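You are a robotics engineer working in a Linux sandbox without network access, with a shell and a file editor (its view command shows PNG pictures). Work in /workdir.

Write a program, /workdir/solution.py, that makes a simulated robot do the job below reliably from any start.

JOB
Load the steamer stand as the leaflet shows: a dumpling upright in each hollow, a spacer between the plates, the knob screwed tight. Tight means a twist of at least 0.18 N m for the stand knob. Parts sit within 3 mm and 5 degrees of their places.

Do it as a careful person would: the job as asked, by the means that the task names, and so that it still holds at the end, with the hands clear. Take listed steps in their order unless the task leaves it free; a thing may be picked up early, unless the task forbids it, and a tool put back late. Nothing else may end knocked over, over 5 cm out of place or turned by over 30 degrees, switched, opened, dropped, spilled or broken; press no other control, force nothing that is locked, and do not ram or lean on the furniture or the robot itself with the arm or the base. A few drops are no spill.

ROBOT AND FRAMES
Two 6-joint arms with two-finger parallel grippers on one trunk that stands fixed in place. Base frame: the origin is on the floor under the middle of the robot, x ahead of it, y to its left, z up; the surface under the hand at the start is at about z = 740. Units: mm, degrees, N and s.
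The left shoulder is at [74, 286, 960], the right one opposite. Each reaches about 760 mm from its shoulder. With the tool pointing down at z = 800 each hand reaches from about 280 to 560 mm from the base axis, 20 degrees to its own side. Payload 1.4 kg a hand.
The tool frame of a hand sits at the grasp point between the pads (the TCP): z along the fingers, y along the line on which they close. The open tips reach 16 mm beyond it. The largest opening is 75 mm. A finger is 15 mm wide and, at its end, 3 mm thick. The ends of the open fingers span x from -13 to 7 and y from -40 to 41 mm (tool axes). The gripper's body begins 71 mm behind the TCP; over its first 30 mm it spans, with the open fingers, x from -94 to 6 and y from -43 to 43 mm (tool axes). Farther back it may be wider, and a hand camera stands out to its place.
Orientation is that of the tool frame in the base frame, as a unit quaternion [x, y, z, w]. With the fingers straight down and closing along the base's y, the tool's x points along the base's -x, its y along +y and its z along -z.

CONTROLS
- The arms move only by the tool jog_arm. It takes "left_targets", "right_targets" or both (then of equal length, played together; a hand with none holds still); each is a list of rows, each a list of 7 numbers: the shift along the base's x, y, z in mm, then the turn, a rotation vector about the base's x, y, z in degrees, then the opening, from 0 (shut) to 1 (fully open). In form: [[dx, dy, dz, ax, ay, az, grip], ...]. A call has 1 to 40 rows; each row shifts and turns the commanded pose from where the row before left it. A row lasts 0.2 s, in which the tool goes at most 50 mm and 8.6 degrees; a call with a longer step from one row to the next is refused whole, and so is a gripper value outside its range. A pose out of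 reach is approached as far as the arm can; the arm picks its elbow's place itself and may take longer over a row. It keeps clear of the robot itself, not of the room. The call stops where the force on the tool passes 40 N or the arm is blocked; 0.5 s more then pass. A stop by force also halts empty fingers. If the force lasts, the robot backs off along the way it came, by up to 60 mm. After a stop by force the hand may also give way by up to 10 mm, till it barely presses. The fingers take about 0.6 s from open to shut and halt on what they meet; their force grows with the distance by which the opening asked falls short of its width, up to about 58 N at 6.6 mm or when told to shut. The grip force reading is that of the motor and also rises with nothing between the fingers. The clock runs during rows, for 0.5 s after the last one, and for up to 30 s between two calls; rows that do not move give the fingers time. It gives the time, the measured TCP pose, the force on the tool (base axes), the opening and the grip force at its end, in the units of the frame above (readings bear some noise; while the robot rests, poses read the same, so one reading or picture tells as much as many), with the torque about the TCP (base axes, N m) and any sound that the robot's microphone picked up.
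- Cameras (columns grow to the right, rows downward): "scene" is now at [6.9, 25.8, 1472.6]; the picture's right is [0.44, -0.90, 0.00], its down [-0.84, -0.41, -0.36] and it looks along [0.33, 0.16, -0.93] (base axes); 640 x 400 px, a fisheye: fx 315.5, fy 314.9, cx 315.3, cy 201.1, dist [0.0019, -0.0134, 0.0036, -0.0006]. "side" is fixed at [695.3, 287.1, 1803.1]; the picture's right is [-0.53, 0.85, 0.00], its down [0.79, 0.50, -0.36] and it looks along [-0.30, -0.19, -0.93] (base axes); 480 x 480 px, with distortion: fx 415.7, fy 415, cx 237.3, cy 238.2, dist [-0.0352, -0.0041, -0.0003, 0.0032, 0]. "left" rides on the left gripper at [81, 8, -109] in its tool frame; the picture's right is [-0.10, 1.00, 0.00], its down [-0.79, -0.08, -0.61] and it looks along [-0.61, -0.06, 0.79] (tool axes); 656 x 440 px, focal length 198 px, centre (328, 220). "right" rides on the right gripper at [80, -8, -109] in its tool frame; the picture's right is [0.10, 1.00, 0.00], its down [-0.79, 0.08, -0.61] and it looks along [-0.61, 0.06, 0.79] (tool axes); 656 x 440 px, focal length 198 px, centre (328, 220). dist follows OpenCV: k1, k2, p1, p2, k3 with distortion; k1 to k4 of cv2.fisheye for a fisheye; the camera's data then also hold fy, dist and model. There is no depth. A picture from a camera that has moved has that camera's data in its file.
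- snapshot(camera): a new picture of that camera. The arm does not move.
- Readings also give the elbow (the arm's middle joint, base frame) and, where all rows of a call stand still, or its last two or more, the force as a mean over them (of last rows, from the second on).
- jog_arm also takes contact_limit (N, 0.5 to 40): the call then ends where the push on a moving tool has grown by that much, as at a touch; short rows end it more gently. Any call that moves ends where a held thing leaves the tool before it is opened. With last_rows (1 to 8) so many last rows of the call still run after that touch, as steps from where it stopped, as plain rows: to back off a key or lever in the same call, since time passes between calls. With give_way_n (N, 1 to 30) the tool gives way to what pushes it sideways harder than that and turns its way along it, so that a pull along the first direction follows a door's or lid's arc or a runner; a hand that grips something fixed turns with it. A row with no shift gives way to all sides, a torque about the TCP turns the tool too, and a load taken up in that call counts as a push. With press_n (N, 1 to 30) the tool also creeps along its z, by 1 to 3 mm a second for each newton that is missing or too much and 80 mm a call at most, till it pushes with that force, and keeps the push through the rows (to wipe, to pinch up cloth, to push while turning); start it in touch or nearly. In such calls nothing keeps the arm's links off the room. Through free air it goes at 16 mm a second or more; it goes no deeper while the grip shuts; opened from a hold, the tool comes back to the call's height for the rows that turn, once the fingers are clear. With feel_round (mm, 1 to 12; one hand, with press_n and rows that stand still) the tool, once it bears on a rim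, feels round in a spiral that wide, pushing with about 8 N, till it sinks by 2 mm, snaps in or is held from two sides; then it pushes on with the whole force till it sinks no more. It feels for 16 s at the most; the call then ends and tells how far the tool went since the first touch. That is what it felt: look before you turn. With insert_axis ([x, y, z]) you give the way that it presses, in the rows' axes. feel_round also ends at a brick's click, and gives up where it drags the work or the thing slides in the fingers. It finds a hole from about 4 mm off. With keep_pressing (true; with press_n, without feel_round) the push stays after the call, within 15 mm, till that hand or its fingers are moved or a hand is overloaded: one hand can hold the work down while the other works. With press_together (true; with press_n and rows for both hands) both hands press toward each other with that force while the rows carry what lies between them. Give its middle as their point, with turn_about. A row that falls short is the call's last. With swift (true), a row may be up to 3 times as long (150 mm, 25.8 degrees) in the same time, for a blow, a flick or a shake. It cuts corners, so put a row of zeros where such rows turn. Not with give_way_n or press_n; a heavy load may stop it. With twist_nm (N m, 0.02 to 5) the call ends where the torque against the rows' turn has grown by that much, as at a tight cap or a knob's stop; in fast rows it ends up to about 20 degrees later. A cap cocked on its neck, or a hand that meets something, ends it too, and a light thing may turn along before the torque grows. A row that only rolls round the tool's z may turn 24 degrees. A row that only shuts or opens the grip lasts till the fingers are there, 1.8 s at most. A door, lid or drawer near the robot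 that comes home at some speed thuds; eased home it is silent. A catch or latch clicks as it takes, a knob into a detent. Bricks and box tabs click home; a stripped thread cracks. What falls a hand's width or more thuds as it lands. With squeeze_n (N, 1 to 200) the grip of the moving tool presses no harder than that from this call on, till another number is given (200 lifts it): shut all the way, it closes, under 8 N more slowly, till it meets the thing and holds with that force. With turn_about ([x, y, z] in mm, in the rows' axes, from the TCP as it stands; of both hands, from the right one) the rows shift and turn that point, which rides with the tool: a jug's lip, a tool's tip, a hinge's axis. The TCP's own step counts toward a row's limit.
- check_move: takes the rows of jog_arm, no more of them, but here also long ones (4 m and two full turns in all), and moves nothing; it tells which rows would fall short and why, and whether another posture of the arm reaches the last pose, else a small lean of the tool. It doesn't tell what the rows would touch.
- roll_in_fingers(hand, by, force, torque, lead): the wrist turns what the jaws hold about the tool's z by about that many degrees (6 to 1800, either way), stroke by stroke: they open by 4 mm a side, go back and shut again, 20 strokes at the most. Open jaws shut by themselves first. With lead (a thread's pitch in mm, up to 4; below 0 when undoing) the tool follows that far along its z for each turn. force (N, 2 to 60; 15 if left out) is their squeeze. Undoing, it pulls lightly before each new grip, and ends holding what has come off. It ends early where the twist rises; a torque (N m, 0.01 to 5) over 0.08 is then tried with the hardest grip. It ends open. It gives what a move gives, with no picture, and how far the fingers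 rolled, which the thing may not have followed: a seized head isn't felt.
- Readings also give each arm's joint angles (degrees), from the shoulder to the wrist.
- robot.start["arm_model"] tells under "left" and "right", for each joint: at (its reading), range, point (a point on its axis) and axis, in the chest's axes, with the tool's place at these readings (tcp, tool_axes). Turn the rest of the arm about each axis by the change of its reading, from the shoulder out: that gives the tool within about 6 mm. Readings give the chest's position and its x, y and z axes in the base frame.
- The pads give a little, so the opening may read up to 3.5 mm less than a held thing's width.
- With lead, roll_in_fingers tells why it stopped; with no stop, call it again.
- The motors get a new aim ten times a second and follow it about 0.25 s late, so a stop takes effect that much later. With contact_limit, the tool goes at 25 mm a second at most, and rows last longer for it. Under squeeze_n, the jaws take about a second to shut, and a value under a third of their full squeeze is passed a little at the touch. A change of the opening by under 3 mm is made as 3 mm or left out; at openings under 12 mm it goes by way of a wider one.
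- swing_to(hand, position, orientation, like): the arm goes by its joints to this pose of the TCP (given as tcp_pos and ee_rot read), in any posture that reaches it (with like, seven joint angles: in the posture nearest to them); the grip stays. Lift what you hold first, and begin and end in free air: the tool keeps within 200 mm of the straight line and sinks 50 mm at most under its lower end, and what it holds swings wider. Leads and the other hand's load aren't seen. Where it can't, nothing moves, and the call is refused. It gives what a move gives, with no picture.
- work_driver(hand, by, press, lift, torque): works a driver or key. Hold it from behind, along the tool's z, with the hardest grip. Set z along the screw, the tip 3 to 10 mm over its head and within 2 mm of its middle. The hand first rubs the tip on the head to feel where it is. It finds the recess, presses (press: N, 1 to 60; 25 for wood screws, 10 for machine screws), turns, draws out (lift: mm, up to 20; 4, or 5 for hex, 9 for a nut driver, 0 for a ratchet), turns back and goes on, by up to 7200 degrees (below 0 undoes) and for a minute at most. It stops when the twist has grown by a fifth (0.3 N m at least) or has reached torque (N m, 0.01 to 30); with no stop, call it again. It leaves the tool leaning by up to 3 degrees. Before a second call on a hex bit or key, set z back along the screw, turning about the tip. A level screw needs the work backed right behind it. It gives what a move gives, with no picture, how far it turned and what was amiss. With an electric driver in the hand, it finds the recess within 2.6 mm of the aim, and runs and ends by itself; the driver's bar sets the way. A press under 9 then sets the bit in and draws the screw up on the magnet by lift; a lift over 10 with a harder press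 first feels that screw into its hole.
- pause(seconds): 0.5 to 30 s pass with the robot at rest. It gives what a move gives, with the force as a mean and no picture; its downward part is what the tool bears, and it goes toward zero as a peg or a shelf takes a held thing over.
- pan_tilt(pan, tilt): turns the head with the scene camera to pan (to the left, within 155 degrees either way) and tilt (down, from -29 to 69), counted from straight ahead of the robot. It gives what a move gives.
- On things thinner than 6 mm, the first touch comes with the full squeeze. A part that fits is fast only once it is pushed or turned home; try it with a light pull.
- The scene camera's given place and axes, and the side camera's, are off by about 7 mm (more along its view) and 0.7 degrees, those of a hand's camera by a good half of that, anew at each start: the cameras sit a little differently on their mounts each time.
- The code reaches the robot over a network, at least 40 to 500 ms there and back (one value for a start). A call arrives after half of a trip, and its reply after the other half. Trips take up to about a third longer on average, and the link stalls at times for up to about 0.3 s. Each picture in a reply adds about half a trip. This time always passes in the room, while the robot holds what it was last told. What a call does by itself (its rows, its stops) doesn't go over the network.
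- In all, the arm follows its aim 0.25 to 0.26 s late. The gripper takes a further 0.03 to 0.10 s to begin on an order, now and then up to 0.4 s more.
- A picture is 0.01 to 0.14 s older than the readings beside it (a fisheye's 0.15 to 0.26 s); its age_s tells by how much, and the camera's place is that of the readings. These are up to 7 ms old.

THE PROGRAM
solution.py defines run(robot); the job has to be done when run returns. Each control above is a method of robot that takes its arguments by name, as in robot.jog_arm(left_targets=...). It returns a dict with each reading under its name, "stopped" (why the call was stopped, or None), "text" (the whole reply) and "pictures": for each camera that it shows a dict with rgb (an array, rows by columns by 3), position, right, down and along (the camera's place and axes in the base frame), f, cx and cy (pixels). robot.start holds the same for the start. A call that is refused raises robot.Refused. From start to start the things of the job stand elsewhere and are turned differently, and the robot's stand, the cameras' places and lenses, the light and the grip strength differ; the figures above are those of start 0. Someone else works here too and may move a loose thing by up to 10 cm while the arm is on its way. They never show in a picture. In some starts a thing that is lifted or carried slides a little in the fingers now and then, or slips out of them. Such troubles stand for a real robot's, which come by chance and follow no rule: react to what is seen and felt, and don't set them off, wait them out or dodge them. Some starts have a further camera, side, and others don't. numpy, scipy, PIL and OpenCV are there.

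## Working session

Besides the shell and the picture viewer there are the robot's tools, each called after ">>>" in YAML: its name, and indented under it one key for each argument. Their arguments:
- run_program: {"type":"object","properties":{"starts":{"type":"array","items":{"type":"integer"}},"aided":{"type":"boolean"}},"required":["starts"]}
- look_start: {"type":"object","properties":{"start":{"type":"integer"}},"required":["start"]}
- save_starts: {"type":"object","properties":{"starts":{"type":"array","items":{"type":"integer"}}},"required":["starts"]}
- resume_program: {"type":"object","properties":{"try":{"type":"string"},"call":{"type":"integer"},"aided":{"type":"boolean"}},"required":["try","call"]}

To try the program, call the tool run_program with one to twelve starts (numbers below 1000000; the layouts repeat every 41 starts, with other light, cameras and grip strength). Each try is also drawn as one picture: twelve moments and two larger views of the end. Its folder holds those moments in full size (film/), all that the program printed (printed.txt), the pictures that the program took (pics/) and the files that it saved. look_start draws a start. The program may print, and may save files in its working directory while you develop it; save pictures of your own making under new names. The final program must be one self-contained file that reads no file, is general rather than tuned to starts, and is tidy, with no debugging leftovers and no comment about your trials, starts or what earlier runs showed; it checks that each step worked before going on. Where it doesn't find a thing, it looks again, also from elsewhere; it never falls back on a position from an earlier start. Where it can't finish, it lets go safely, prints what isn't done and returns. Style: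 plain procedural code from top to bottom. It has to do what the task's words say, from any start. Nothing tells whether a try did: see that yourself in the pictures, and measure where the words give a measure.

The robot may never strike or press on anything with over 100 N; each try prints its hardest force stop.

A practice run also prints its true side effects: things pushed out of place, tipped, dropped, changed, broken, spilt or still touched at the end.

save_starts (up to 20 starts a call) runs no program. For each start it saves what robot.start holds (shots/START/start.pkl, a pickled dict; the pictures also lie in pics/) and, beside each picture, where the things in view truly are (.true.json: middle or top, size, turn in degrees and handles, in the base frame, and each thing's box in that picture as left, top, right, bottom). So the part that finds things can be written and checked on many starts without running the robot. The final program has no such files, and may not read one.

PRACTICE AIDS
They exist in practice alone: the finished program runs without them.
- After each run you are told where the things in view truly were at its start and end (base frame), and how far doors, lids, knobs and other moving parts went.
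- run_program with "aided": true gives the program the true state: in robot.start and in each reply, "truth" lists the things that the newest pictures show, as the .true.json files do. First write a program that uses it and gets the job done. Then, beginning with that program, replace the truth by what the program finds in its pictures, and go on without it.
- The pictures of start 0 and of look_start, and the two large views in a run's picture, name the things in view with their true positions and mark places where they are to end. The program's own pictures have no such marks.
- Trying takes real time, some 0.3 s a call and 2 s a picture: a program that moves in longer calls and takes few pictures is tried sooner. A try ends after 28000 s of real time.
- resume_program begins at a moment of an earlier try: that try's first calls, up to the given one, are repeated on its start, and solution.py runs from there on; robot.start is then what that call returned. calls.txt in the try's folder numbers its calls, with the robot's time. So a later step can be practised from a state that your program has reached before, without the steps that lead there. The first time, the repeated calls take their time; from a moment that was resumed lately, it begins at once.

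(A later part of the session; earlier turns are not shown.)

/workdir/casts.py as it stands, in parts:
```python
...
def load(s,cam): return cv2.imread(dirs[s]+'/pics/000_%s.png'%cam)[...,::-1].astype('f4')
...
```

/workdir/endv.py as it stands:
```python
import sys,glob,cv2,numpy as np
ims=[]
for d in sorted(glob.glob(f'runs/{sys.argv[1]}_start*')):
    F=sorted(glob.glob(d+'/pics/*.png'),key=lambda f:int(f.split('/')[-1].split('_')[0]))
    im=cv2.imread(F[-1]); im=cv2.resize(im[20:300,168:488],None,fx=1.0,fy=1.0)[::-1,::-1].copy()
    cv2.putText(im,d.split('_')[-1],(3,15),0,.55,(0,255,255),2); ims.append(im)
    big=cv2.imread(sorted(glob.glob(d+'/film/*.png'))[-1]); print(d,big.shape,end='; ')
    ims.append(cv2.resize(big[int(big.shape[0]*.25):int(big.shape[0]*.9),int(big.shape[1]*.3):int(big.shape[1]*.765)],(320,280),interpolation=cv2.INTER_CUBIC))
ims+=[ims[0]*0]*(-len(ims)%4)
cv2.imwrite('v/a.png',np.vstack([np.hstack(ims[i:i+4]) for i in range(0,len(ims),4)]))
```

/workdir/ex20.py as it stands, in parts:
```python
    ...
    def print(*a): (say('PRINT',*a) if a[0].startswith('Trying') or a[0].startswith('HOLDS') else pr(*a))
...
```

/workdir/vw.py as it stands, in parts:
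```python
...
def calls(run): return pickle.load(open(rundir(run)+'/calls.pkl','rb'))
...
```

>>> run_program:
  starts: [35,36,37,38,39,40,109,188,124,140]

```text
start 35: the program ran to its end; ended at 1348 s after 722 calls; force stops 0; side effects: none; picture: runs/071_start35/film.png
truly, at the start (base frame, mm): steamer stand middle [442.0, 132.0, 824.0], turned -108.0 degrees; steamer plate middle [294.0, 313.0, 754.0], turned -91.0 degrees; rice dumpling middle [268.0, -34.0, 764.0], turned -98.0 degrees; rice dumpling middle [259.0, -101.0, 764.0], turned -61.0 degrees; rice dumpling middle [249.0, -168.0, 764.0], turned -24.0 degrees; rice dumpling middle [240.0, -236.0, 764.0], turned 13.0 degrees; brass spacer middle [503.0, -22.0, 752.0], turned -57.0 degrees; steamer plate middle [311.0, 566.0, 754.0], turned -64.0 degrees; rice dumpling middle [335.0, -43.0, 764.0], turned -61.0 degrees; rice dumpling middle [326.0, -110.0, 764.0], turned -24.0 degrees; rice dumpling middle [317.0, -178.0, 764.0], turned 13.0 degrees; rice dumpling middle [307.0, -245.0, 764.0], turned 50.0 degrees; brass spacer middle [577.0, -19.0, 752.0], turned 81.0 degrees; steamer plate middle [468.0, 415.0, 754.0], turned -50.0 degrees; rice dumpling middle [402.0, -52.0, 764.0], turned -24.0 degrees; rice dumpling middle [393.0, -120.0, 764.0], turned 13.0 degrees
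truly, at the end (base frame, mm): steamer stand middle [368.0, 116.0, 824.0], turned -114.0 degrees; steamer plate middle [368.0, 115.0, 776.0], turned -32.0 degrees; rice dumpling middle [318.0, 102.0, 785.0], turned -168.0 degrees; rice dumpling middle [418.0, 126.0, 785.0], turned -52.0 degrees; rice dumpling middle [381.0, 67.0, 837.0], turned -15.0 degrees; rice dumpling middle [380.0, 67.0, 889.0], turned 41.0 degrees; brass spacer middle [367.0, 116.0, 802.0], turned -47.0 degrees; steamer plate middle [368.0, 116.0, 880.0], turned -124.0 degrees; rice dumpling middle [356.0, 166.0, 785.0], turned 60.0 degrees; rice dumpling middle [380.0, 66.0, 785.0], turned -74.0 degrees; rice dumpling middle [321.0, 106.0, 837.0], turned 3.0 degrees; rice dumpling middle [359.0, 165.0, 889.0], turned 98.0 degrees; brass spacer middle [368.0, 116.0, 854.0], turned 101.0 degrees; steamer plate middle [368.0, 116.0, 828.0], turned -123.0 degrees; rice dumpling middle [418.0, 126.0, 837.0], turned -5.0 degrees; rice dumpling middle [359.0, 164.0, 837.0], turned -16.0 degrees
The steamer stand is loaded and its knob is tight.

start 36: the program ran to its end; ended at 1302 s after 709 calls; force stops 0; side effects: none; picture: runs/071_start36/film.png
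truly, at the start (base frame, mm): steamer stand middle [461.0, 225.0, 824.0], turned -88.0 degrees; steamer plate middle [335.0, 402.0, 754.0], turned -88.0 degrees; rice dumpling middle [308.0, 91.0, 764.0], turned -90.0 degrees; rice dumpling middle [308.0, 23.0, 764.0], turned -53.0 degrees; rice dumpling middle [308.0, -45.0, 764.0], turned -16.0 degrees; rice dumpling middle [309.0, -113.0, 764.0], turned 21.0 degrees; brass spacer middle [630.0, 176.0, 752.0], turned -58.0 degrees; steamer plate middle [346.0, 615.0, 754.0], turned -70.0 degrees; rice dumpling middle [376.0, 91.0, 764.0], turned -53.0 degrees; rice dumpling middle [376.0, 23.0, 764.0], turned -16.0 degrees; rice dumpling middle [376.0, -45.0, 764.0], turned 21.0 degrees; rice dumpling middle [377.0, -113.0, 764.0], turned 58.0 degrees; brass spacer middle [595.0, -31.0, 752.0], turned -77.0 degrees; steamer plate middle [528.0, 517.0, 754.0], turned -56.0 degrees; rice dumpling middle [444.0, 91.0, 764.0], turned -16.0 degrees; rice dumpling middle [444.0, 23.0, 764.0], turned 21.0 degrees
truly, at the end (base frame, mm): steamer stand middle [406.0, 227.0, 824.0], turned -87.0 degrees; steamer plate middle [405.0, 227.0, 776.0], turned -13.0 degrees; rice dumpling middle [448.0, 253.0, 785.0], turned -51.0 degrees; rice dumpling middle [433.0, 184.0, 785.0], turned -23.0 degrees; rice dumpling middle [364.0, 200.0, 837.0], turned -87.0 degrees; rice dumpling middle [382.0, 270.0, 889.0], turned -60.0 degrees; brass spacer middle [406.0, 227.0, 802.0], turned -66.0 degrees; steamer plate middle [406.0, 227.0, 880.0], turned -104.0 degrees; rice dumpling middle [379.0, 270.0, 785.0], turned 77.0 degrees; rice dumpling middle [362.0, 199.0, 785.0], turned -75.0 degrees; rice dumpling middle [380.0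, 269.0, 837.0], turned 90.0 degrees; rice dumpling middle [449.0, 254.0, 889.0], turned 117.0 degrees; brass spacer middle [406.0, 226.0, 854.0], turned -59.0 degrees; steamer plate middle [406.0, 227.0, 828.0], turned -103.0 degrees; rice dumpling middle [363.0, 202.0, 889.0], turned 23.0 degrees; rice dumpling middle [449.0, 253.0, 837.0], turned 0.0 degrees
Trying again: the dumpling is not where it was.
The steamer stand is loaded and its knob is tight.

start 37: the program ran to its end; ended at 1271 s after 699 calls; force stops 0; side effects: none; picture: runs/071_start37/film.png
truly, at the start (base frame, mm): steamer stand middle [450.0, 32.0, 824.0], turned -99.0 degrees; steamer plate middle [344.0, 203.0, 754.0], turned -90.0 degrees; rice dumpling middle [326.0, -126.0, 764.0], turned -96.0 degrees; rice dumpling middle [319.0, -194.0, 764.0], turned -59.0 degrees; rice dumpling middle [312.0, -261.0, 764.0], turned -22.0 degrees; rice dumpling middle [305.0, -329.0, 764.0], turned 15.0 degrees; brass spacer middle [631.0, -82.0, 752.0], turned -61.0 degrees; steamer plate middle [388.0, 463.0, 754.0], turned -73.0 degrees; rice dumpling middle [394.0, -133.0, 764.0], turned -59.0 degrees; rice dumpling middle [387.0, -201.0, 764.0], turned -22.0 degrees; rice dumpling middle [380.0, -269.0, 764.0], turned 15.0 degrees; rice dumpling middle [372.0, -336.0, 764.0], turned 52.0 degrees; brass spacer middle [562.0, -127.0, 752.0], turned 61.0 degrees; steamer plate middle [526.0, 287.0, 754.0], turned -42.0 degrees; rice dumpling middle [461.0, -140.0, 764.0], turned -22.0 degrees; rice dumpling middle [454.0, -208.0, 764.0], turned 15.0 degrees
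truly, at the end (base frame, mm): steamer stand middle [304.0, 23.0, 824.0], turned -114.0 degrees; steamer plate middle [304.0, 23.0, 776.0], turned -49.0 degrees; rice dumpling middle [254.0, 28.0, 889.0], turned -97.0 degrees; rice dumpling middle [254.0, 27.0, 785.0], turned 32.0 degrees; rice dumpling middle [354.0, 17.0, 837.0], turned -2.0 degrees; rice dumpling middle [354.0, 17.0, 889.0], turned 24.0 degrees; brass spacer middle [304.0, 23.0, 854.0], turned -31.0 degrees; steamer plate middle [304.0, 23.0, 880.0], turned -141.0 degrees; rice dumpling middle [306.0, 71.0, 785.0], turned -79.0 degrees; rice dumpling middle [300.0, -27.0, 785.0], turned -92.0 degrees; rice dumpling middle [310.0, 71.0, 837.0], turned 63.0 degrees; rice dumpling middle [300.0, -26.0, 837.0], turned 81.0 degrees; brass spacer middle [304.0, 23.0, 802.0], turned 95.0 degrees; steamer plate middle [304.0, 23.0, 828.0], turned -50.0 degrees; rice dumpling middle [309.0, 73.0, 889.0], turned 76.0 degrees; rice dumpling middle [353.0, 19.0, 785.0], turned 45.0 degrees
The steamer stand is loaded and its knob is tight.

start 38: the program ran to its end; ended at 1423 s after 705 calls; force stops 0; side effects: none; picture: runs/071_start38/film.png
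truly, at the start (base frame, mm): steamer stand middle [512.0, 123.0, 824.0], turned -105.0 degrees; steamer plate middle [337.0, 302.0, 754.0], turned -91.0 degrees; rice dumpling middle [298.0, -17.0, 764.0], turned -89.0 degrees; rice dumpling middle [299.0, -85.0, 764.0], turned -52.0 degrees; rice dumpling middle [301.0, -153.0, 764.0], turned -15.0 degrees; rice dumpling middle [302.0, -221.0, 764.0], turned 22.0 degrees; brass spacer middle [541.0, -2.0, 752.0], turned -121.0 degrees; steamer plate middle [346.0, 515.0, 754.0], turned -70.0 degrees; rice dumpling middle [366.0, -15.0, 764.0], turned -52.0 degrees; rice dumpling middle [367.0, -83.0, 764.0], turned -15.0 degrees; rice dumpling middle [369.0, -151.0, 764.0], turned 22.0 degrees; rice dumpling middle [370.0, -219.0, 764.0], turned 59.0 degrees; brass spacer middle [542.0, -107.0, 752.0], turned 136.0 degrees; steamer plate middle [518.0, 415.0, 754.0], turned -50.0 degrees; rice dumpling middle [434.0, -14.0, 764.0], turned -15.0 degrees; rice dumpling middle [435.0, -82.0, 764.0], turned 22.0 degrees
truly, at the end (base frame, mm): steamer stand middle [319.0, 115.0, 824.0], turned -113.0 degrees; steamer plate middle [318.0, 115.0, 776.0], turned -37.0 degrees; rice dumpling middle [369.0, 123.0, 785.0], turned -70.0 degrees; rice dumpling middle [268.0, 108.0, 785.0], turned -153.0 degrees; rice dumpling middle [272.0, 108.0, 837.0], turned 106.0 degrees; rice dumpling middle [269.0, 109.0, 889.0], turned 30.0 degrees; brass spacer middle [319.0, 116.0, 854.0], turned -94.0 degrees; steamer plate middle [319.0, 115.0, 880.0], turned -128.0 degrees; rice dumpling middle [312.0, 164.0, 785.0], turned 37.0 degrees; rice dumpling middle [326.0, 65.0, 785.0], turned -76.0 degrees; rice dumpling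 middle [325.0, 66.0, 837.0], turned -39.0 degrees; rice dumpling middle [311.0, 165.0, 889.0], turned 56.0 degrees; brass spacer middle [318.0, 116.0, 802.0], turned 164.0 degrees; steamer plate middle [319.0, 115.0, 828.0], turned -127.0 degrees; rice dumpling middle [368.0, 123.0, 837.0], turned 94.0 degrees; rice dumpling middle [312.0, 164.0, 837.0], turned -21.0 degrees
The steamer stand is loaded and its knob is tight.

start 39: the program ran to its end; ended at 2039 s after 968 calls; force stops 0; side effects: none; picture: runs/071_start39/film.png
truly, at the start (base frame, mm): steamer stand middle [520.0, 207.0, 824.0], turned -96.0 degrees; steamer plate middle [343.0, 295.0, 754.0], turned -91.0 degrees; rice dumpling middle [317.0, 18.0, 764.0], turned -92.0 degrees; rice dumpling middle [314.0, -50.0, 764.0], turned -55.0 degrees; rice dumpling middle [312.0, -117.0, 764.0], turned -18.0 degrees; rice dumpling middle [310.0, -185.0, 764.0], turned 19.0 degrees; brass spacer middle [642.0, 122.0, 752.0], turned 41.0 degrees; steamer plate middle [374.0, 581.0, 754.0], turned -78.0 degrees; rice dumpling middle [384.0, 16.0, 764.0], turned -55.0 degrees; rice dumpling middle [382.0, -52.0, 764.0], turned -18.0 degrees; rice dumpling middle [380.0, -120.0, 764.0], turned 19.0 degrees; rice dumpling middle [378.0, -188.0, 764.0], turned 56.0 degrees; brass spacer middle [661.0, -29.0, 752.0], turned -57.0 degrees; steamer plate middle [518.0, 465.0, 754.0], turned -50.0 degrees; rice dumpling middle [452.0, 14.0, 764.0], turned -18.0 degrees; rice dumpling middle [450.0, -54.0, 764.0], turned 19.0 degrees
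truly, at the end (base frame, mm): steamer stand middle [373.0, -346.0, 824.0], turned 166.0 degrees; steamer plate middle [373.0, -345.0, 776.0], turned 81.0 degrees; rice dumpling middle [342.0, -304.0, 889.0], turned -25.0 degrees; rice dumpling middle [343.0, -303.0, 837.0], turned -7.0 degrees; rice dumpling middle [330.0, -374.0, 785.0], turned -139.0 degrees; rice dumpling middle [411.0, -318.0, 889.0], turned -42.0 degrees; brass spacer middle [373.0, -346.0, 854.0], turned -2.0 degrees; steamer plate middle [373.0, -346.0, 880.0], turned 170.0 degrees; rice dumpling middle [330.0, -373.0, 837.0], turned 130.0 degrees; rice dumpling middle [400.0, -386.0, 837.0], turned -77.0 degrees; rice dumpling middle [413.0, -316.0, 785.0], turned -21.0 degrees; rice dumpling middle [401.0, -386.0, 785.0], turned -15.0 degrees; brass spacer middle [373.0, -345.0, 802.0], turned -83.0 degrees; steamer plate middle [373.0, -346.0, 828.0], turned 170.0 degrees; rice dumpling middle [330.0, -373.0, 889.0], turned -73.0 degrees; rice dumpling middle [413.0, -318.0, 837.0], turned -2.0 degrees
Trying again: the plate has left the fingers.
Trying again: the right arm cannot reach [ 564. -367.  818.].
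Trying again: the right hand keeps missing its aim.
The steamer stand is loaded and its knob is tight.

start 40: the program ran to its end; ended at 1768 s after 806 calls; force stops 0; side effects: none; picture: runs/071_start40/film.png
truly, at the start (base frame, mm): steamer stand middle [453.0, 238.0, 824.0], turned -108.0 degrees; steamer plate middle [296.0, 415.0, 754.0], turned -90.0 degrees; rice dumpling middle [258.0, 16.0, 764.0], turned -93.0 degrees; rice dumpling middle [255.0, -52.0, 764.0], turned -56.0 degrees; rice dumpling middle [252.0, -120.0, 764.0], turned -19.0 degrees; rice dumpling middle [249.0, -188.0, 764.0], turned 18.0 degrees; brass spacer middle [584.0, 144.0, 752.0], turned -82.0 degrees; steamer plate middle [332.0, 632.0, 754.0], turned -79.0 degrees; rice dumpling middle [326.0, 13.0, 764.0], turned -56.0 degrees; rice dumpling middle [323.0, -55.0, 764.0], turned -19.0 degrees; rice dumpling middle [320.0, -123.0, 764.0], turned 18.0 degrees; rice dumpling middle [317.0, -191.0, 764.0], turned 55.0 degrees; brass spacer middle [499.0, 50.0, 752.0], turned -98.0 degrees; steamer plate middle [485.0, 502.0, 754.0], turned -54.0 degrees; rice dumpling middle [394.0, 10.0, 764.0], turned -19.0 degrees; rice dumpling middle [391.0, -58.0, 764.0], turned 18.0 degrees
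truly, at the end (base frame, mm): steamer stand middle [339.0, 170.0, 824.0], turned -129.0 degrees; steamer plate middle [338.0, 170.0, 776.0], turned -26.0 degrees; rice dumpling middle [355.0, 122.0, 785.0], turned -74.0 degrees; rice dumpling middle [387.0, 186.0, 837.0], turned -32.0 degrees; rice dumpling middle [354.0, 122.0, 837.0], turned -4.0 degrees; rice dumpling middle [355.0, 123.0, 889.0], turned 50.0 degrees; brass spacer middle [339.0, 170.0, 854.0], turned -88.0 degrees; steamer plate middle [339.0, 170.0, 880.0], turned -117.0 degrees; rice dumpling middle [323.0, 216.0, 785.0], turned 52.0 degrees; rice dumpling middle [291.0, 154.0, 785.0], turned -79.0 degrees; rice dumpling middle [323.0, 216.0, 837.0], turned 37.0 degrees; rice dumpling middle [386.0, 186.0, 889.0], turned 114.0 degrees; steamer plate middle [339.0, 170.0, 828.0], turned -117.0 degrees; rice dumpling middle [323.0, 219.0, 889.0], turned 94.0 degrees; rice dumpling middle [386.0, 184.0, 785.0], turned -21.0 degrees; rice dumpling middle [293.0, 155.0, 837.0], turned 74.0 degrees
Trying again: the left arm stopped short: stopped in row 9 (left hand): the held thing left the tool; the commanded pose is now the measured one.
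The steamer stand is loaded and its knob is tight.

start 109: the program ran to its end; ended at 1551 s after 828 calls; force stops 0; side effects: none; picture: runs/071_start109/film.png
truly, at the start (base frame, mm): steamer stand middle [574.0, 6.0, 824.0], turned -83.0 degrees; steamer plate middle [453.0, 197.0, 754.0], turned -97.0 degrees; rice dumpling middle [396.0, -195.0, 764.0], turned -86.0 degrees; rice dumpling middle [401.0, -263.0, 764.0], turned -49.0 degrees; rice dumpling middle [407.0, -331.0, 764.0], turned -12.0 degrees; rice dumpling middle [412.0, -398.0, 764.0], turned 25.0 degrees; brass spacer middle [731.0, -82.0, 752.0], turned -96.0 degrees; steamer plate middle [502.0, 471.0, 754.0], turned -75.0 degrees; rice dumpling middle [464.0, -190.0, 764.0], turned -49.0 degrees; rice dumpling middle [469.0, -257.0, 764.0], turned -12.0 degrees; rice dumpling middle [474.0, -325.0, 764.0], turned 25.0 degrees; rice dumpling middle [480.0, -393.0, 764.0], turned 62.0 degrees; brass spacer middle [767.0, -176.0, 752.0], turned -115.0 degrees; steamer plate middle [618.0, 315.0, 754.0], turned -50.0 degrees; rice dumpling middle [532.0, -184.0, 764.0], turned -12.0 degrees; rice dumpling middle [537.0, -252.0, 764.0], turned 25.0 degrees
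truly, at the end (base frame, mm): steamer stand middle [400.0, -73.0, 824.0], turned -103.0 degrees; steamer plate middle [399.0, -74.0, 776.0], turned 34.0 degrees; rice dumpling middle [389.0, -123.0, 889.0], turned -126.0 degrees; rice dumpling middle [409.0, -25.0, 785.0], turned -30.0 degrees; rice dumpling middle [410.0, -26.0, 889.0], turned 94.0 degrees; brass spacer middle [399.0, -73.0, 802.0], turned -75.0 degrees; steamer plate middle [400.0, -74.0, 880.0], turned -148.0 degrees; rice dumpling middle [352.0, -65.0, 785.0], turned -28.0 degrees; rice dumpling middle [447.0, -83.0, 785.0], turned 8.0 degrees; rice dumpling middle [352.0, -64.0, 837.0], turned 145.0 degrees; rice dumpling middle [449.0, -85.0, 837.0], turned 152.0 degrees; brass spacer middle [400.0, -74.0, 854.0], turned -95.0 degrees; steamer plate middle [400.0, -74.0, 828.0], turned -57.0 degrees; rice dumpling middle [450.0, -86.0, 889.0], turned 7.0 degrees; rice dumpling middle [411.0, -24.0, 837.0], turned 64.0 degrees; rice dumpling middle [391.0, -124.0, 837.0], turned -8.0 degrees
Trying again: the dumpling is not where it was.
The steamer stand is loaded and its knob is tight.

start 188: the program ran to its end; ended at 1771 s after 929 calls; force stops 0; side effects: none; picture: runs/071_start188/film.png
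truly, at the start (base frame, mm): steamer stand middle [591.0, 83.0, 824.0], turned -111.0 degrees; steamer plate middle [446.0, 265.0, 754.0], turned -90.0 degrees; rice dumpling middle [417.0, -84.0, 764.0], turned -96.0 degrees; rice dumpling middle [410.0, -151.0, 764.0], turned -59.0 degrees; rice dumpling middle [402.0, -219.0, 764.0], turned -22.0 degrees; rice dumpling middle [395.0, -287.0, 764.0], turned 15.0 degrees; brass spacer middle [729.0, 14.0, 752.0], turned 85.0 degrees; steamer plate middle [477.0, 488.0, 754.0], turned -85.0 degrees; rice dumpling middle [485.0, -91.0, 764.0], turned -59.0 degrees; rice dumpling middle [477.0, -159.0, 764.0], turned -22.0 degrees; rice dumpling middle [470.0, -227.0, 764.0], turned 15.0 degrees; rice dumpling middle [463.0, -294.0, 764.0], turned 52.0 degrees; brass spacer middle [700.0, -127.0, 752.0], turned -88.0 degrees; steamer plate middle [651.0, 380.0, 754.0], turned -41.0 degrees; rice dumpling middle [552.0, -99.0, 764.0], turned -22.0 degrees; rice dumpling middle [545.0, -166.0, 764.0], turned 15.0 degrees
truly, at the end (base frame, mm): steamer stand middle [401.0, 83.0, 824.0], turned -120.0 degrees; steamer plate middle [401.0, 83.0, 776.0], turned -35.0 degrees; rice dumpling middle [393.0, 131.0, 785.0], turned -107.0 degrees; rice dumpling middle [353.0, 73.0, 785.0], turned 60.0 degrees; rice dumpling middle [451.0, 92.0, 837.0], turned -103.0 degrees; rice dumpling middle [408.0, 35.0, 889.0], turned 12.0 degrees; brass spacer middle [401.0, 83.0, 802.0], turned 134.0 degrees; steamer plate middle [401.0, 83.0, 880.0], turned -127.0 degrees; rice dumpling middle [410.0, 34.0, 785.0], turned -41.0 degrees; rice dumpling middle [453.0, 92.0, 785.0], turned -93.0 degrees; rice dumpling middle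 [350.0, 74.0, 837.0], turned 162.0 degrees; rice dumpling middle [449.0, 90.0, 889.0], turned 33.0 degrees; brass spacer middle [401.0, 83.0, 854.0], turned -86.0 degrees; steamer plate middle [400.0, 83.0, 828.0], turned -36.0 degrees; rice dumpling middle [392.0, 132.0, 889.0], turned -33.0 degrees; rice dumpling middle [392.0, 134.0, 837.0], turned 2.0 degrees
Trying again: the right arm stopped short: stopped in row 5 (right hand): the held thing left the tool; the commanded pose is now the measured one.
Trying again: the right arm stopped short: stopped in row 8 (right hand): the held thing left the tool; the commanded pose is now the measured one.
Trying again: the dumpling has left the fingers.
The steamer stand is loaded and its knob is tight.

start 124: the program ran to its end; ended at 1551 s after 811 calls; force stops 0; side effects: none; picture: runs/071_start124/film.png
truly, at the start (base frame, mm): steamer stand middle [531.0, 56.0, 824.0], turned -94.0 degrees; steamer plate middle [395.0, 244.0, 754.0], turned -78.0 degrees; rice dumpling middle [365.0, -96.0, 764.0], turned -89.0 degrees; rice dumpling middle [367.0, -164.0, 764.0], turned -52.0 degrees; rice dumpling middle [368.0, -232.0, 764.0], turned -15.0 degrees; rice dumpling middle [370.0, -300.0, 764.0], turned 22.0 degrees; brass spacer middle [714.0, 39.0, 752.0], turned 58.0 degrees; steamer plate middle [396.0, 465.0, 754.0], turned -70.0 degrees; rice dumpling middle [433.0, -94.0, 764.0], turned -52.0 degrees; rice dumpling middle [435.0, -162.0, 764.0], turned -15.0 degrees; rice dumpling middle [436.0, -230.0, 764.0], turned 22.0 degrees; rice dumpling middle [438.0, -298.0, 764.0], turned 59.0 degrees; brass spacer middle [685.0, -156.0, 752.0], turned -118.0 degrees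; steamer plate middle [578.0, 367.0, 754.0], turned -44.0 degrees; rice dumpling middle [501.0, -92.0, 764.0], turned -15.0 degrees; rice dumpling middle [503.0, -160.0, 764.0], turned 22.0 degrees
truly, at the end (base frame, mm): steamer stand middle [352.0, 62.0, 824.0], turned -106.0 degrees; steamer plate middle [352.0, 61.0, 776.0], turned -38.0 degrees; rice dumpling middle [401.0, 67.0, 837.0], turned -57.0 degrees; rice dumpling middle [304.0, 54.0, 785.0], turned 61.0 degrees; rice dumpling middle [349.0, 109.0, 837.0], turned 35.0 degrees; rice dumpling middle [347.0, 110.0, 889.0], turned 52.0 degrees; brass spacer middle [352.0, 61.0, 854.0], turned 71.0 degrees; steamer plate middle [352.0, 61.0, 880.0], turned -130.0 degrees; rice dumpling middle [347.0, 112.0, 785.0], turned 19.0 degrees; rice dumpling middle [359.0, 12.0, 785.0], turned -64.0 degrees; rice dumpling middle [304.0, 56.0, 837.0], turned 153.0 degrees; rice dumpling middle [401.0, 64.0, 889.0], turned 39.0 degrees; brass spacer middle [351.0, 61.0, 802.0], turned -87.0 degrees; steamer plate middle [352.0, 61.0, 828.0], turned -39.0 degrees; rice dumpling middle [303.0, 56.0, 889.0], turned -5.0 degrees; rice dumpling middle [402.0, 67.0, 785.0], turned 33.0 degrees
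The steamer stand is loaded and its knob is tight.

start 140: the program ran to its end; ended at 1549 s after 773 calls; force stops 0; side effects: none; picture: runs/071_start140/film.png
truly, at the start (base frame, mm): steamer stand middle [475.0, 164.0, 824.0], turned -132.0 degrees; steamer plate middle [291.0, 359.0, 754.0], turned -90.0 degrees; rice dumpling middle [265.0, -10.0, 764.0], turned -96.0 degrees; rice dumpling middle [258.0, -78.0, 764.0], turned -59.0 degrees; rice dumpling middle [250.0, -146.0, 764.0], turned -22.0 degrees; rice dumpling middle [243.0, -213.0, 764.0], turned 15.0 degrees; brass spacer middle [507.0, 36.0, 752.0], turned -76.0 degrees; steamer plate middle [304.0, 577.0, 754.0], turned -75.0 degrees; rice dumpling middle [332.0, -18.0, 764.0], turned -59.0 degrees; rice dumpling middle [325.0, -85.0, 764.0], turned -22.0 degrees; rice dumpling middle [318.0, -153.0, 764.0], turned 15.0 degrees; rice dumpling middle [311.0, -220.0, 764.0], turned 52.0 degrees; brass spacer middle [614.0, -37.0, 752.0], turned -88.0 degrees; steamer plate middle [497.0, 412.0, 754.0], turned -43.0 degrees; rice dumpling middle [400.0, -25.0, 764.0], turned -22.0 degrees; rice dumpling middle [393.0, -92.0, 764.0], turned 15.0 degrees
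truly, at the end (base frame, mm): steamer stand middle [325.0, 142.0, 824.0], turned -144.0 degrees; steamer plate middle [325.0, 141.0, 776.0], turned -33.0 degrees; rice dumpling middle [277.0, 130.0, 785.0], turned -167.0 degrees; rice dumpling middle [373.0, 152.0, 785.0], turned -50.0 degrees; rice dumpling middle [333.0, 93.0, 837.0], turned -14.0 degrees; rice dumpling middle [332.0, 92.0, 889.0], turned -87.0 degrees; steamer plate middle [325.0, 141.0, 880.0], turned -34.0 degrees; rice dumpling middle [314.0, 190.0, 785.0], turned 48.0 degrees; rice dumpling middle [337.0, 91.0, 785.0], turned -32.0 degrees; rice dumpling middle [315.0, 191.0, 837.0], turned 13.0 degrees; rice dumpling middle [275.0, 131.0, 889.0], turned 50.0 degrees; brass spacer middle [325.0, 142.0, 854.0], turned -58.0 degrees; steamer plate middle [325.0, 141.0, 828.0], turned -34.0 degrees; rice dumpling middle [317.0, 189.0, 889.0], turned 72.0 degrees; rice dumpling middle [374.0, 151.0, 837.0], turned 13.0 degrees; rice dumpling middle [277.0, 131.0, 837.0], turned -151.0 degrees
Trying again: the knob keeps missing the rod.
The steamer stand is loaded and its knob is tight.
```

```bash
cd /workdir && cmp solution.py final_071.py && python3 endv.py 071; ls runs/071_start39; tail -25 runs/071_start39/calls.txt | cut -c1-260; sed -n '/^def screw_tight/,/^def /p' solution.py
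```

```text
runs/071_start109 (400, 640, 3); runs/071_start124 (400, 640, 3); runs/071_start140 (400, 640, 3); runs/071_start188 (400, 640, 3); runs/071_start35 (400, 640, 3); runs/071_start36 (400, 640, 3); runs/071_start37 (400, 640, 3); runs/071_start38 (400, 640, 3); runs/071_start39 (400, 640, 3); runs/071_start40 (400, 640, 3); calls.txt
film
film.png
pics
printed.txt
solution.py
944 1989.6 s jog_arm
945 1991.0 s jog_arm
946 1992.1 s jog_arm
947 1993.6 s jog_arm
948 1994.7 s jog_arm
949 1995.9 s jog_arm
950 2004.0 s jog_arm
951 2004.3 s snapshot
952 2007.4 s jog_arm
953 2008.4 s jog_arm
954 2010.9 s jog_arm
955 2011.9 s jog_arm
956 2012.3 s snapshot
957 2016.0 s jog_arm
958 2019.1 s jog_arm
959 2021.3 s jog_arm
960 2023.0 s jog_arm
961 2024.1 s jog_arm
962 2025.6 s jog_arm
963 2026.7 s jog_arm
964 2027.9 s jog_arm
965 2030.0 s jog_arm
966 2030.3 s snapshot
967 2032.4 s jog_arm
968 2038.6 s jog_arm
def screw_tight(arm, load):
    """Screw the knob down, stroke by stroke."""
    knob, (first, last) = stack("knob")[0], stroke_range(arm, load)

    def base():
        return seat() + max(THREAD_LENGTH - PITCH * W.turned / 360, 0) * UP

    while W.turned < 3600:
        if not arm.load:
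            if not spot_stand(look(arm)):
                leave_rod(arm)
                travel(arm, *pose_for(load, base() + 30 * UP, first))
            glide(arm, *pose_for(load, base() + 2 * UP, first))
            knob.place = base()
            grip(arm, knob, load)
        tight = stroke(arm, first + wrap(bearing(tool_pose(arm)[1][:, 1]) - 90 - first), last)
        let_go(arm, base())
        jaws(arm, HOLDS["knob"].width + HOLDS["knob"].slack)
        if tight:
            break
        headings = np.linspace(last, first - 8, 60)
        follow(arm, through(arm, *pose_for(load, base() + 2 * UP, headings)), 1.4)
    lift_clear(arm, 20)
    view = look(arm)
    spot_stand(view)
    found, _, fits = fit_outline(view, new_thing("knob", seat()), SINKING)
    if not tight:
        raise Trouble("the knob turns without getting tight")
    if fits > 0.5 and found.place[2] > seat()[2] + 3.5:
        raise Trouble("the knob jams above the top plate")
    W.tight = True


# ---------------------------------------------------------------- planning a transfer

def ways_to_put(kind, base, rise):
```

View /workdir/v/a.png

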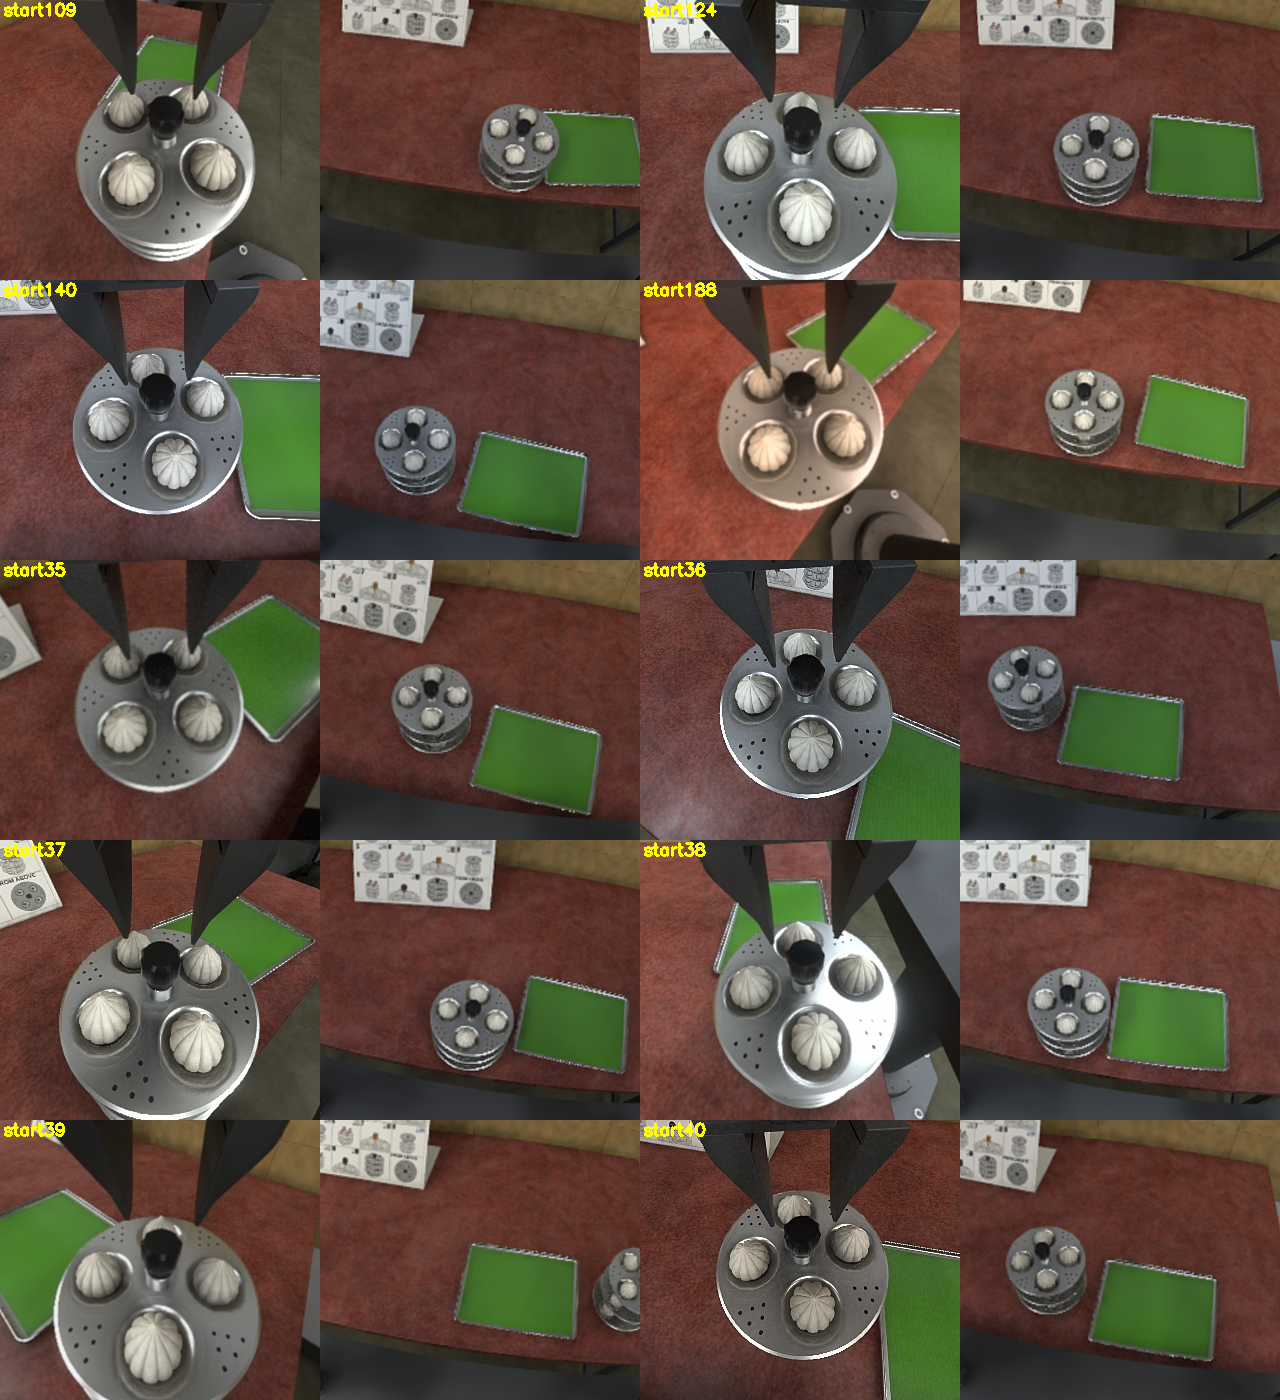

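```bash
cd /workdir && cat > m7.py <<'E'
import numpy as np
# stand xy | plates (x,y,yaw) bottom..top | spacers | dumplings (x,y,z)
R={
35:((368,116),[(368,115,-32),(368,116,-123),(368,116,-124)],[(367,116),(368,116)],"318 102 785;418 126 785;381 67 837;380 67 889;356 166 785;380 66 785;321 106 837;359 165 889;418 126 837;359 164 837"),
36:((406,227),[(405,227,-13),(406,227,-103),(406,227,-104)],[(406,227),(406,226)],"448 253 785;433 184 785;364 200 837;382 270 889;379 270 785;362 199 785;380 269 837;449 254 889;363 202 889;449 253 837"),
37:((304,23),[(304,23,-49),(304,23,-50),(304,23,-141)],[(304,23),(304,23)],"254 28 889;254 27 785;354 17 837;354 17 889;306 71 785;300 -27 785;310 71 837;300 -26 837;309 73 889;353 19 785"),
38:((319,115),[(318,115,-37),(319,115,-127),(319,115,-128)],[(319,116),(318,116)],"369 123 785;268 108 785;272 108 837;269 109 889;312 164 785;326 65 785;325 66 837;311 165 889;368 123 837;312 164 837"),
39:((373,-346),[(373,-345,81),(373,-346,170),(373,-346,170)],[(373,-346),(373,-345)],"342 -304 889;343 -303 837;330 -374 785;411 -318 889;330 -373 837;400 -386 837;413 -316 785;401 -386 785;330 -373 889;413 -318 837"),
40:((339,170),[(338,170,-26),(339,170,-117),(339,170,-117)],[(339,170)],"355 122 785;387 186 837;354 122 837;355 123 889;323 216 785;291 154 785;323 216 837;386 186 889;323 219 889;386 184 785;293 155 837"),
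109:((400,-73),[(399,-74,34),(400,-74,-57),(400,-74,-148)],[(399,-73),(400,-74)],"389 -123 889;409 -25 785;410 -26 889;352 -65 785;447 -83 785;352 -64 837;449 -85 837;450 -86 889;411 -24 837;391 -124 837"),
188:((401,83),[(401,83,-35),(400,83,-36),(401,83,-127)],[(401,83),(401,83)],"393 131 785;353 73 785;451 92 837;408 35 889;410 34 785;453 92 785;350 74 837;449 90 889;392 132 889;392 134 837"),
124:((352,62),[(352,61,-38),(352,61,-39),(352,61,-130)],[(352,61),(351,61)],"401 67 837;304 54 785;349 109 837;347 110 889;347 112 785;359 12 785;304 56 837;401 64 889;303 56 889;402 67 785"),
140:((325,142),[(325,141,-33),(325,141,-34),(325,141,-34)],[(325,142)],"277 130 785;373 152 785;333 93 837;332 92 889;314 190 785;337 91 785;315 191 837;275 131 889;317 189 889;374 151 837;277 131 837")}
al=[]
for s,(c,P,S,D) in R.items():
    off=[]
    for d in D.split(';'):
        x,y,z=map(float,d.split()); p=P[int((z-785)/52)]
        a=np.radians(p[2]+45+90*np.arange(4))
        off.append(np.hypot(p[0]+50*np.cos(a)-x,p[1]+50*np.sin(a)-y).min())
    al+=off
    print(s,'dumplings max %.1f mean %.1f'%(max(off),np.mean(off)),'plates/spacers off rod %.1f'%max(np.hypot(q[0]-c[0],q[1]-c[1]) for q in P+S),'plate twist',max(abs((p[2]-P[0][2]+45)%90-45) for p in P))
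print(len(al),np.sort(al)[-6:].round(1))
E
python3 m7.py; sed -n '/^def stroke(/,/^def /p' solution.py; sed -n '/^def nest(/,/^def /p' solution.py; for d in runs/065*; do grep -h -i "stroke\|tight" $d/log.txt | tail -3 | cut -c1-170; done | head -30
```

```text
35 dumplings max 2.6 mean 1.7 plates/spacers off rod 1.0 plate twist 2
36 dumplings max 1.8 mean 1.1 plates/spacers off rod 1.0 plate twist 1
37 dumplings max 2.4 mean 1.1 plates/spacers off rod 0.0 plate twist 2
38 dumplings max 2.5 mean 1.2 plates/spacers off rod 1.4 plate twist 1
39 dumplings max 3.0 mean 2.1 plates/spacers off rod 1.0 plate twist 1
40 dumplings max 2.4 mean 1.2 plates/spacers off rod 1.0 plate twist 1
109 dumplings max 2.2 mean 1.2 plates/spacers off rod 1.4 plate twist 2
188 dumplings max 2.8 mean 1.6 plates/spacers off rod 1.0 plate twist 2
124 dumplings max 2.8 mean 1.4 plates/spacers off rod 1.4 plate twist 2
140 dumplings max 2.5 mean 1.3 plates/spacers off rod 1.0 plate twist 1
102 [2.6 2.6 2.6 2.8 2.8 3. ]
def stroke(arm, first, last):
    """Turn the gripped knob, in ever smaller steps as it nears its seat. Says whether it is tight.

    The hand presses down meanwhile: only its friction on the table keeps the stand from turning along.
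    """
    heading, twist = first, 0.0
    base = in_room(arm.load, tool_pose(arm)).place
    while heading > last and twist < TIGHT:
        arm.bears = -2.4 if twist > 0.13 or W.turned > 1500 else -0.8
        step = min(12 if twist > 0.13 else 28 if W.turned > 1500 else 80, heading - last)
        heading, W.turned = heading - step, W.turned + step
        glide(arm, *pose_for(arm.load, at_height(W.stand.place, base[2]), heading), 1.2 if step > 30 else 0.7, False)
        twist = arm.torque[2]
    arm.bears = 0.0
    glide(arm, *pose_for(arm.load, at_height(W.stand.place, base[2]), heading + 10 * twist), 0.7, False)
    return twist >= TIGHT


def screw_tight(arm, load):
def nest(arm, number, heading):
    """Set a dumpling into a hollow of the top plate."""
    def pose(up):
        return off_the_deck(*pose_for(arm.load, hollows()[number] + up * UP, heading))

    travel(arm, *pose(HOVER))
    view = look(arm)
    check_load(arm, view)
    if not spot_stand(view):
        look_at_stand(arm, *pose(HOVER + 40))
        travel(arm, *pose(HOVER))
    come_down(arm, *pose(2.0), (1.4, 1.8), arm.load.place)
    dumpling = let_go(arm, hollows()[number])
    lift_clear(arm)
    view = look(arm)
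    spot_stand(view)
    dumpling.place, dumpling.sure = hollows()[number], False
    spot_or_lose(view, dumpling)
    dumpling.done = lean_of(dumpling) < 20
    if dumpling.done and not sits_right(dumpling, 3.3):
        review(dumpling)
    if not dumpling.done:
        raise Trouble("the dumpling does not sit right in its hollow")


# ---------------------------------------------------------------- screwing

PITCH, THREAD_LENGTH, TIGHT = 1.25, 7.0, 0.38  # the twist read for tight leaves room for the joints' friction


def stroke_range(arm, load):
[934 1870s] PRINT The steamer stand is loaded and its knob is tight.
[749 1352s] PRINT The steamer stand is loaded and its knob is tight.
[928 1890s] PRINT The steamer stand is loaded and its knob is tight.
[719 1296s] PRINT The steamer stand is loaded and its knob is tight.
[725 1334s] PRINT The steamer stand is loaded and its knob is tight.
[706 1317s] PRINT The steamer stand is loaded and its knob is tight.
[721 1455s] PRINT The steamer stand is loaded and its knob is tight.
[734 1397s] PRINT The steamer stand is loaded and its knob is tight.
[690 1280s] PRINT The steamer stand is loaded and its knob is tight.
[708 1304s] PRINT The steamer stand is loaded and its knob is tight.
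```

View /workdir/runs/071_start39/film.png

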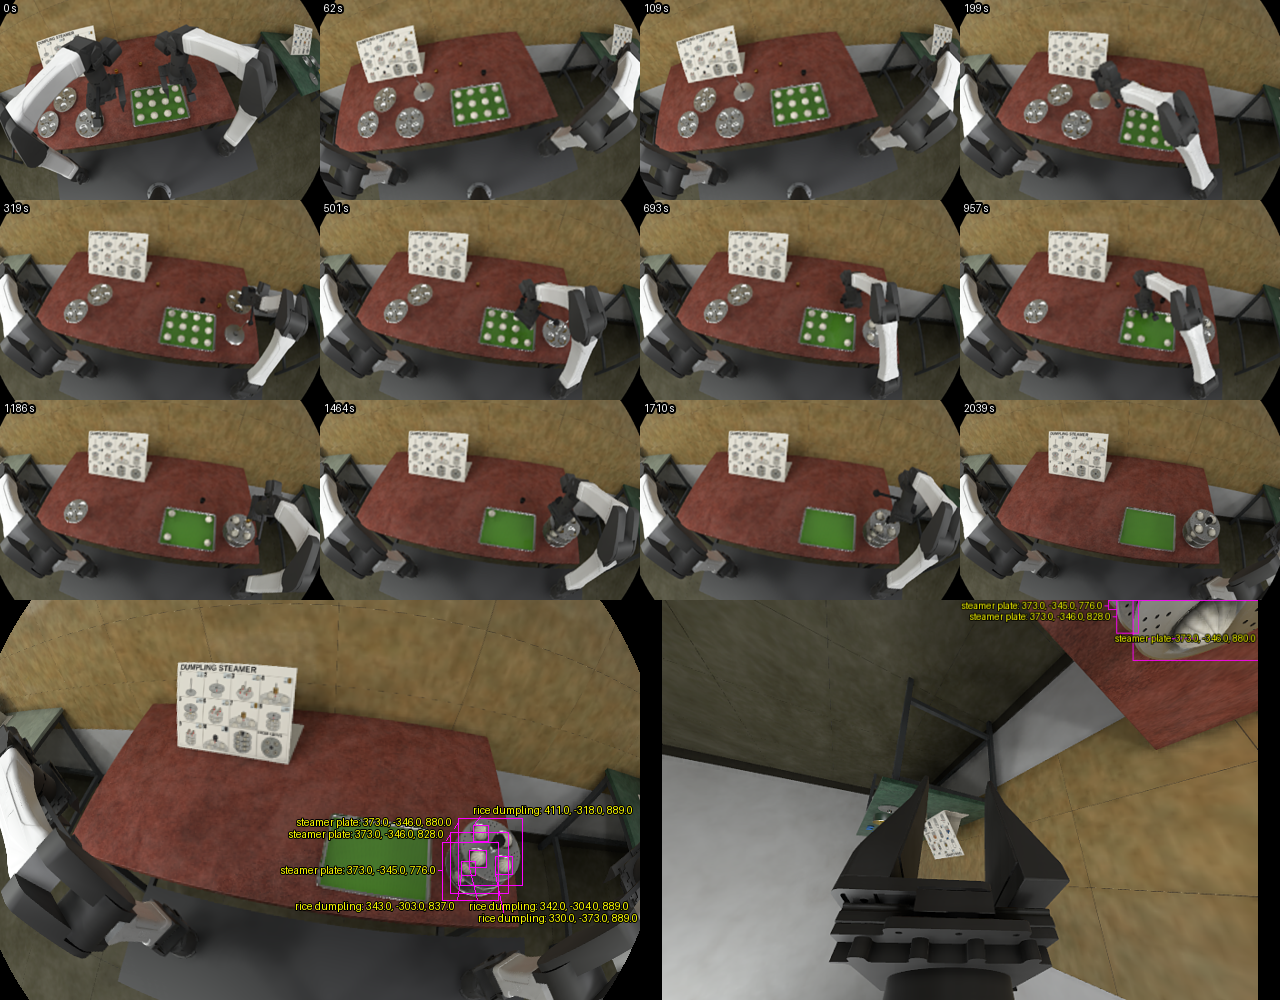

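```bash
cd /workdir && diff <(sed -n '/^def stroke(/,/^def ways_to_put/p' runs/065_*/solution.py 2>/dev/null | awk '/^def ways_to_put/{exit} {print}' | grep -v "note(") <(sed -n '/^def stroke(/,/^def ways_to_put/p' solution.py | awk '/^def ways_to_put/{exit} {print}'); d=$(ls -d runs/065* | head -1); tail -30 $d/log.txt | cut -c1-150; python3 - <<'E'
import pickle,glob
d=sorted(glob.glob('/workdir/runs/065*'))[0]
c=pickle.load(open(d+'/calls.pkl','rb')); print(type(c),len(c)); print(str(c[-8])[:700])
E
```

```text
[887 1775s] outline 0.55 0.82
[887 1775s] in hand knob True [-0.4  -0.59] [0. 0. 0.] 30.1 37.7 T none
[888 1779s] turn 1849 [0.43 0.26 0.49] [-0.2  0.8 17.1] [-0.01 -0.1   0.06]
[889 1782s] turn 1877 [0.02 0.36 0.34] [ 0.1  1.7 17.5] [-0.04 -0.03  0.04]
[890 1785s] turn 1905 [-0.89  0.34  0.23] [-0.3 -0.9 16.9] [0.04 0.   0.05]
[891 1788s] turn 1933 [-1.48  0.69  0.43] [ 0.1 -1.3 15.2] [0.06 0.04 0.07]
[892 1791s] turn 1961 [-1.58  0.83  0.33] [-1.4 -1.7 13.4] [ 0.24 -0.19  0.01]
[893 1792s] turn 1961 [-1.04  1.23 -0.15] [ 1.8  1.3 17.8] [-0.25  0.24  0.04]
[899 1804s] HELD BACK [-0.34 -0.93  1.84 -1.4  -0.09  0.05] [-0.  1. -1.  1. -1. -1.]
[900 1804s] stack [ 0.01  0.02 -0.37] -0.1 18 doubt 0.59 T [ 1.1 -0.3  0.4] tilt 0
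[905 1812s] grip [-0.47 -0.53  1.3 ] 29.8 37.0
[905 1812s] outline 0.54 0.71
[905 1812s] in hand knob True [-0.4  -1.32] [0. 0. 0.] 29.8 37.0 T none
[906 1816s] turn 1989 [0.98 0.56 0.06] [-0.2  0.8 17.2] [ 0.13 -0.24  0.04]
[907 1819s] turn 2017 [-0.1   0.34 -0.01] [ 0.9 -0.1 18.8] [ 0.07 -0.1   0.06]
[908 1822s] turn 2045 [-0.85  0.02 -0.02] [-1.8 -1.7 14.2] [ 0.14 -0.26  0.06]
[909 1825s] turn 2073 [-2.12  0.22 -0.05] [-0.9 -2.6 14.7] [ 0.19 -0.02  0.06]
[910 1828s] turn 2101 [-2.58  0.63 -0.35] [-1.2 -1.  15.2] [0.06 0.1  0.05]
[911 1830s] turn 2101 [-1.71  0.66 -0.14] [-2.3 -2.4 13.8] [ 0.37 -0.13  0.05]
[918 1842s] stack [ 0.08 -0.22 -0.37] 0.0 18 doubt 0.67 T [ 1.  -0.1  0.4] tilt 0
[923 1849s] grip [ 0.4  -0.17  4.71] 29.4 38.0
[923 1849s] outline 0.54 0.74
[923 1849s] in hand knob True [-0.3 -1.1] [0. 0. 0.] 29.4 38.0 T none
[924 1853s] turn 2129 [ 0.33  1.29 -0.5 ] [ 0.   0.7 19. ] [ 0.05 -0.09  0.05]
[925 1856s] turn 2157 [ 0.03  1.   -0.66] [ 0.4  0.2 19. ] [-0.04  0.01  0.13]
[926 1859s] turn 2185 [-1.32  0.5  -0.41] [-0.7 -2.2 14.8] [ 0.13 -0.05  0.32]
[927 1861s] turn 2197 [-1.27  0.67 -0.13] [ 1.1 -1.2 17.4] [0.17 0.04 0.47]
[934 1870s] stack [-0.06  0.46 -0.87] -2.0 23 doubt 0.58 T [ 1.1 -0.6  0.9] tilt 0
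[934 1870s] KNOB [ 0.    0.   -0.56] 0.69 2197.53531964991 T none
[934 1870s] PRINT The steamer stand is loaded and its knob is tight.
<class 'list'> 937
('jog_arm', {'right_targets': [[-0.7, -0.8, -8.3, -0.45, 1.89, -2.27, 0.0]]}, {'stopped': None, 'text': "time: 1863.9\nleft_tcp_pos: [192.7, 531.2, 1064.2]\nleft_ee_rot: [-0.481, 0.84, 0.122, 0.218]\nleft_contact_force: [0.8, -0.1, -0.4]\nleft_torque: [0.05, 0.02, -0.04]\nleft_width: 31.6\nleft_finger_force: 0.0\nleft_joint angles: [-60.4, -15.3, 0.0, 100.3, 66.2, 89.4, -0.7]\nleft_elbow: [35.1, 256.8, 1215.0]\nright_tcp_pos: [350.4, 65.4, 933.2]\nright_ee_rot: [-0.25, 0.959, 0.041, 0.13]\nright_contact_force: [-1.7, -0.2, -2.3]\nright_torque: [-0.13, -0.02, 0.0]\nright_width: 29.4\nright_finger_force: 37.0\nright_joint angles: [51.4, 40.8, 0.0, 59.0, 65.3, 95.2, 21.5]\nright_elbow: [180.0, 
```

```bash
cd /workdir && python3 - <<'E'
import re,glob,numpy as np
for d in sorted(glob.glob('runs/065*')):
    t=[float(l.rsplit('[',1)[1].strip(']\n ').split()[2]) for l in open(d+'/log.txt') if '] turn ' in l]
    k=int(np.argmax(t)); print(d[9:], 'free-running %.2f'%np.median(t), 'last %.2f'%t[-1], 'rise %.2f'%(t[-1]-np.median(t)))
E
cmp solution.py final_071.py && python3 -m py_compile solution.py && echo final-in-place
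```

```text
start698 free-running 0.05 last 0.47 rise 0.42
start700 free-running 0.06 last 0.49 rise 0.43
start702 free-running 0.05 last 0.41 rise 0.36
start704 free-running 0.05 last 0.42 rise 0.37
start706 free-running 0.04 last 0.54 rise 0.50
start708 free-running 0.05 last 0.38 rise 0.33
start710 free-running 0.04 last 0.47 rise 0.43
start712 free-running 0.05 last 0.50 rise 0.45
start714 free-running 0.05 last 0.45 rise 0.40
start716 free-running 0.05 last 0.46 rise 0.41
final-in-place
```

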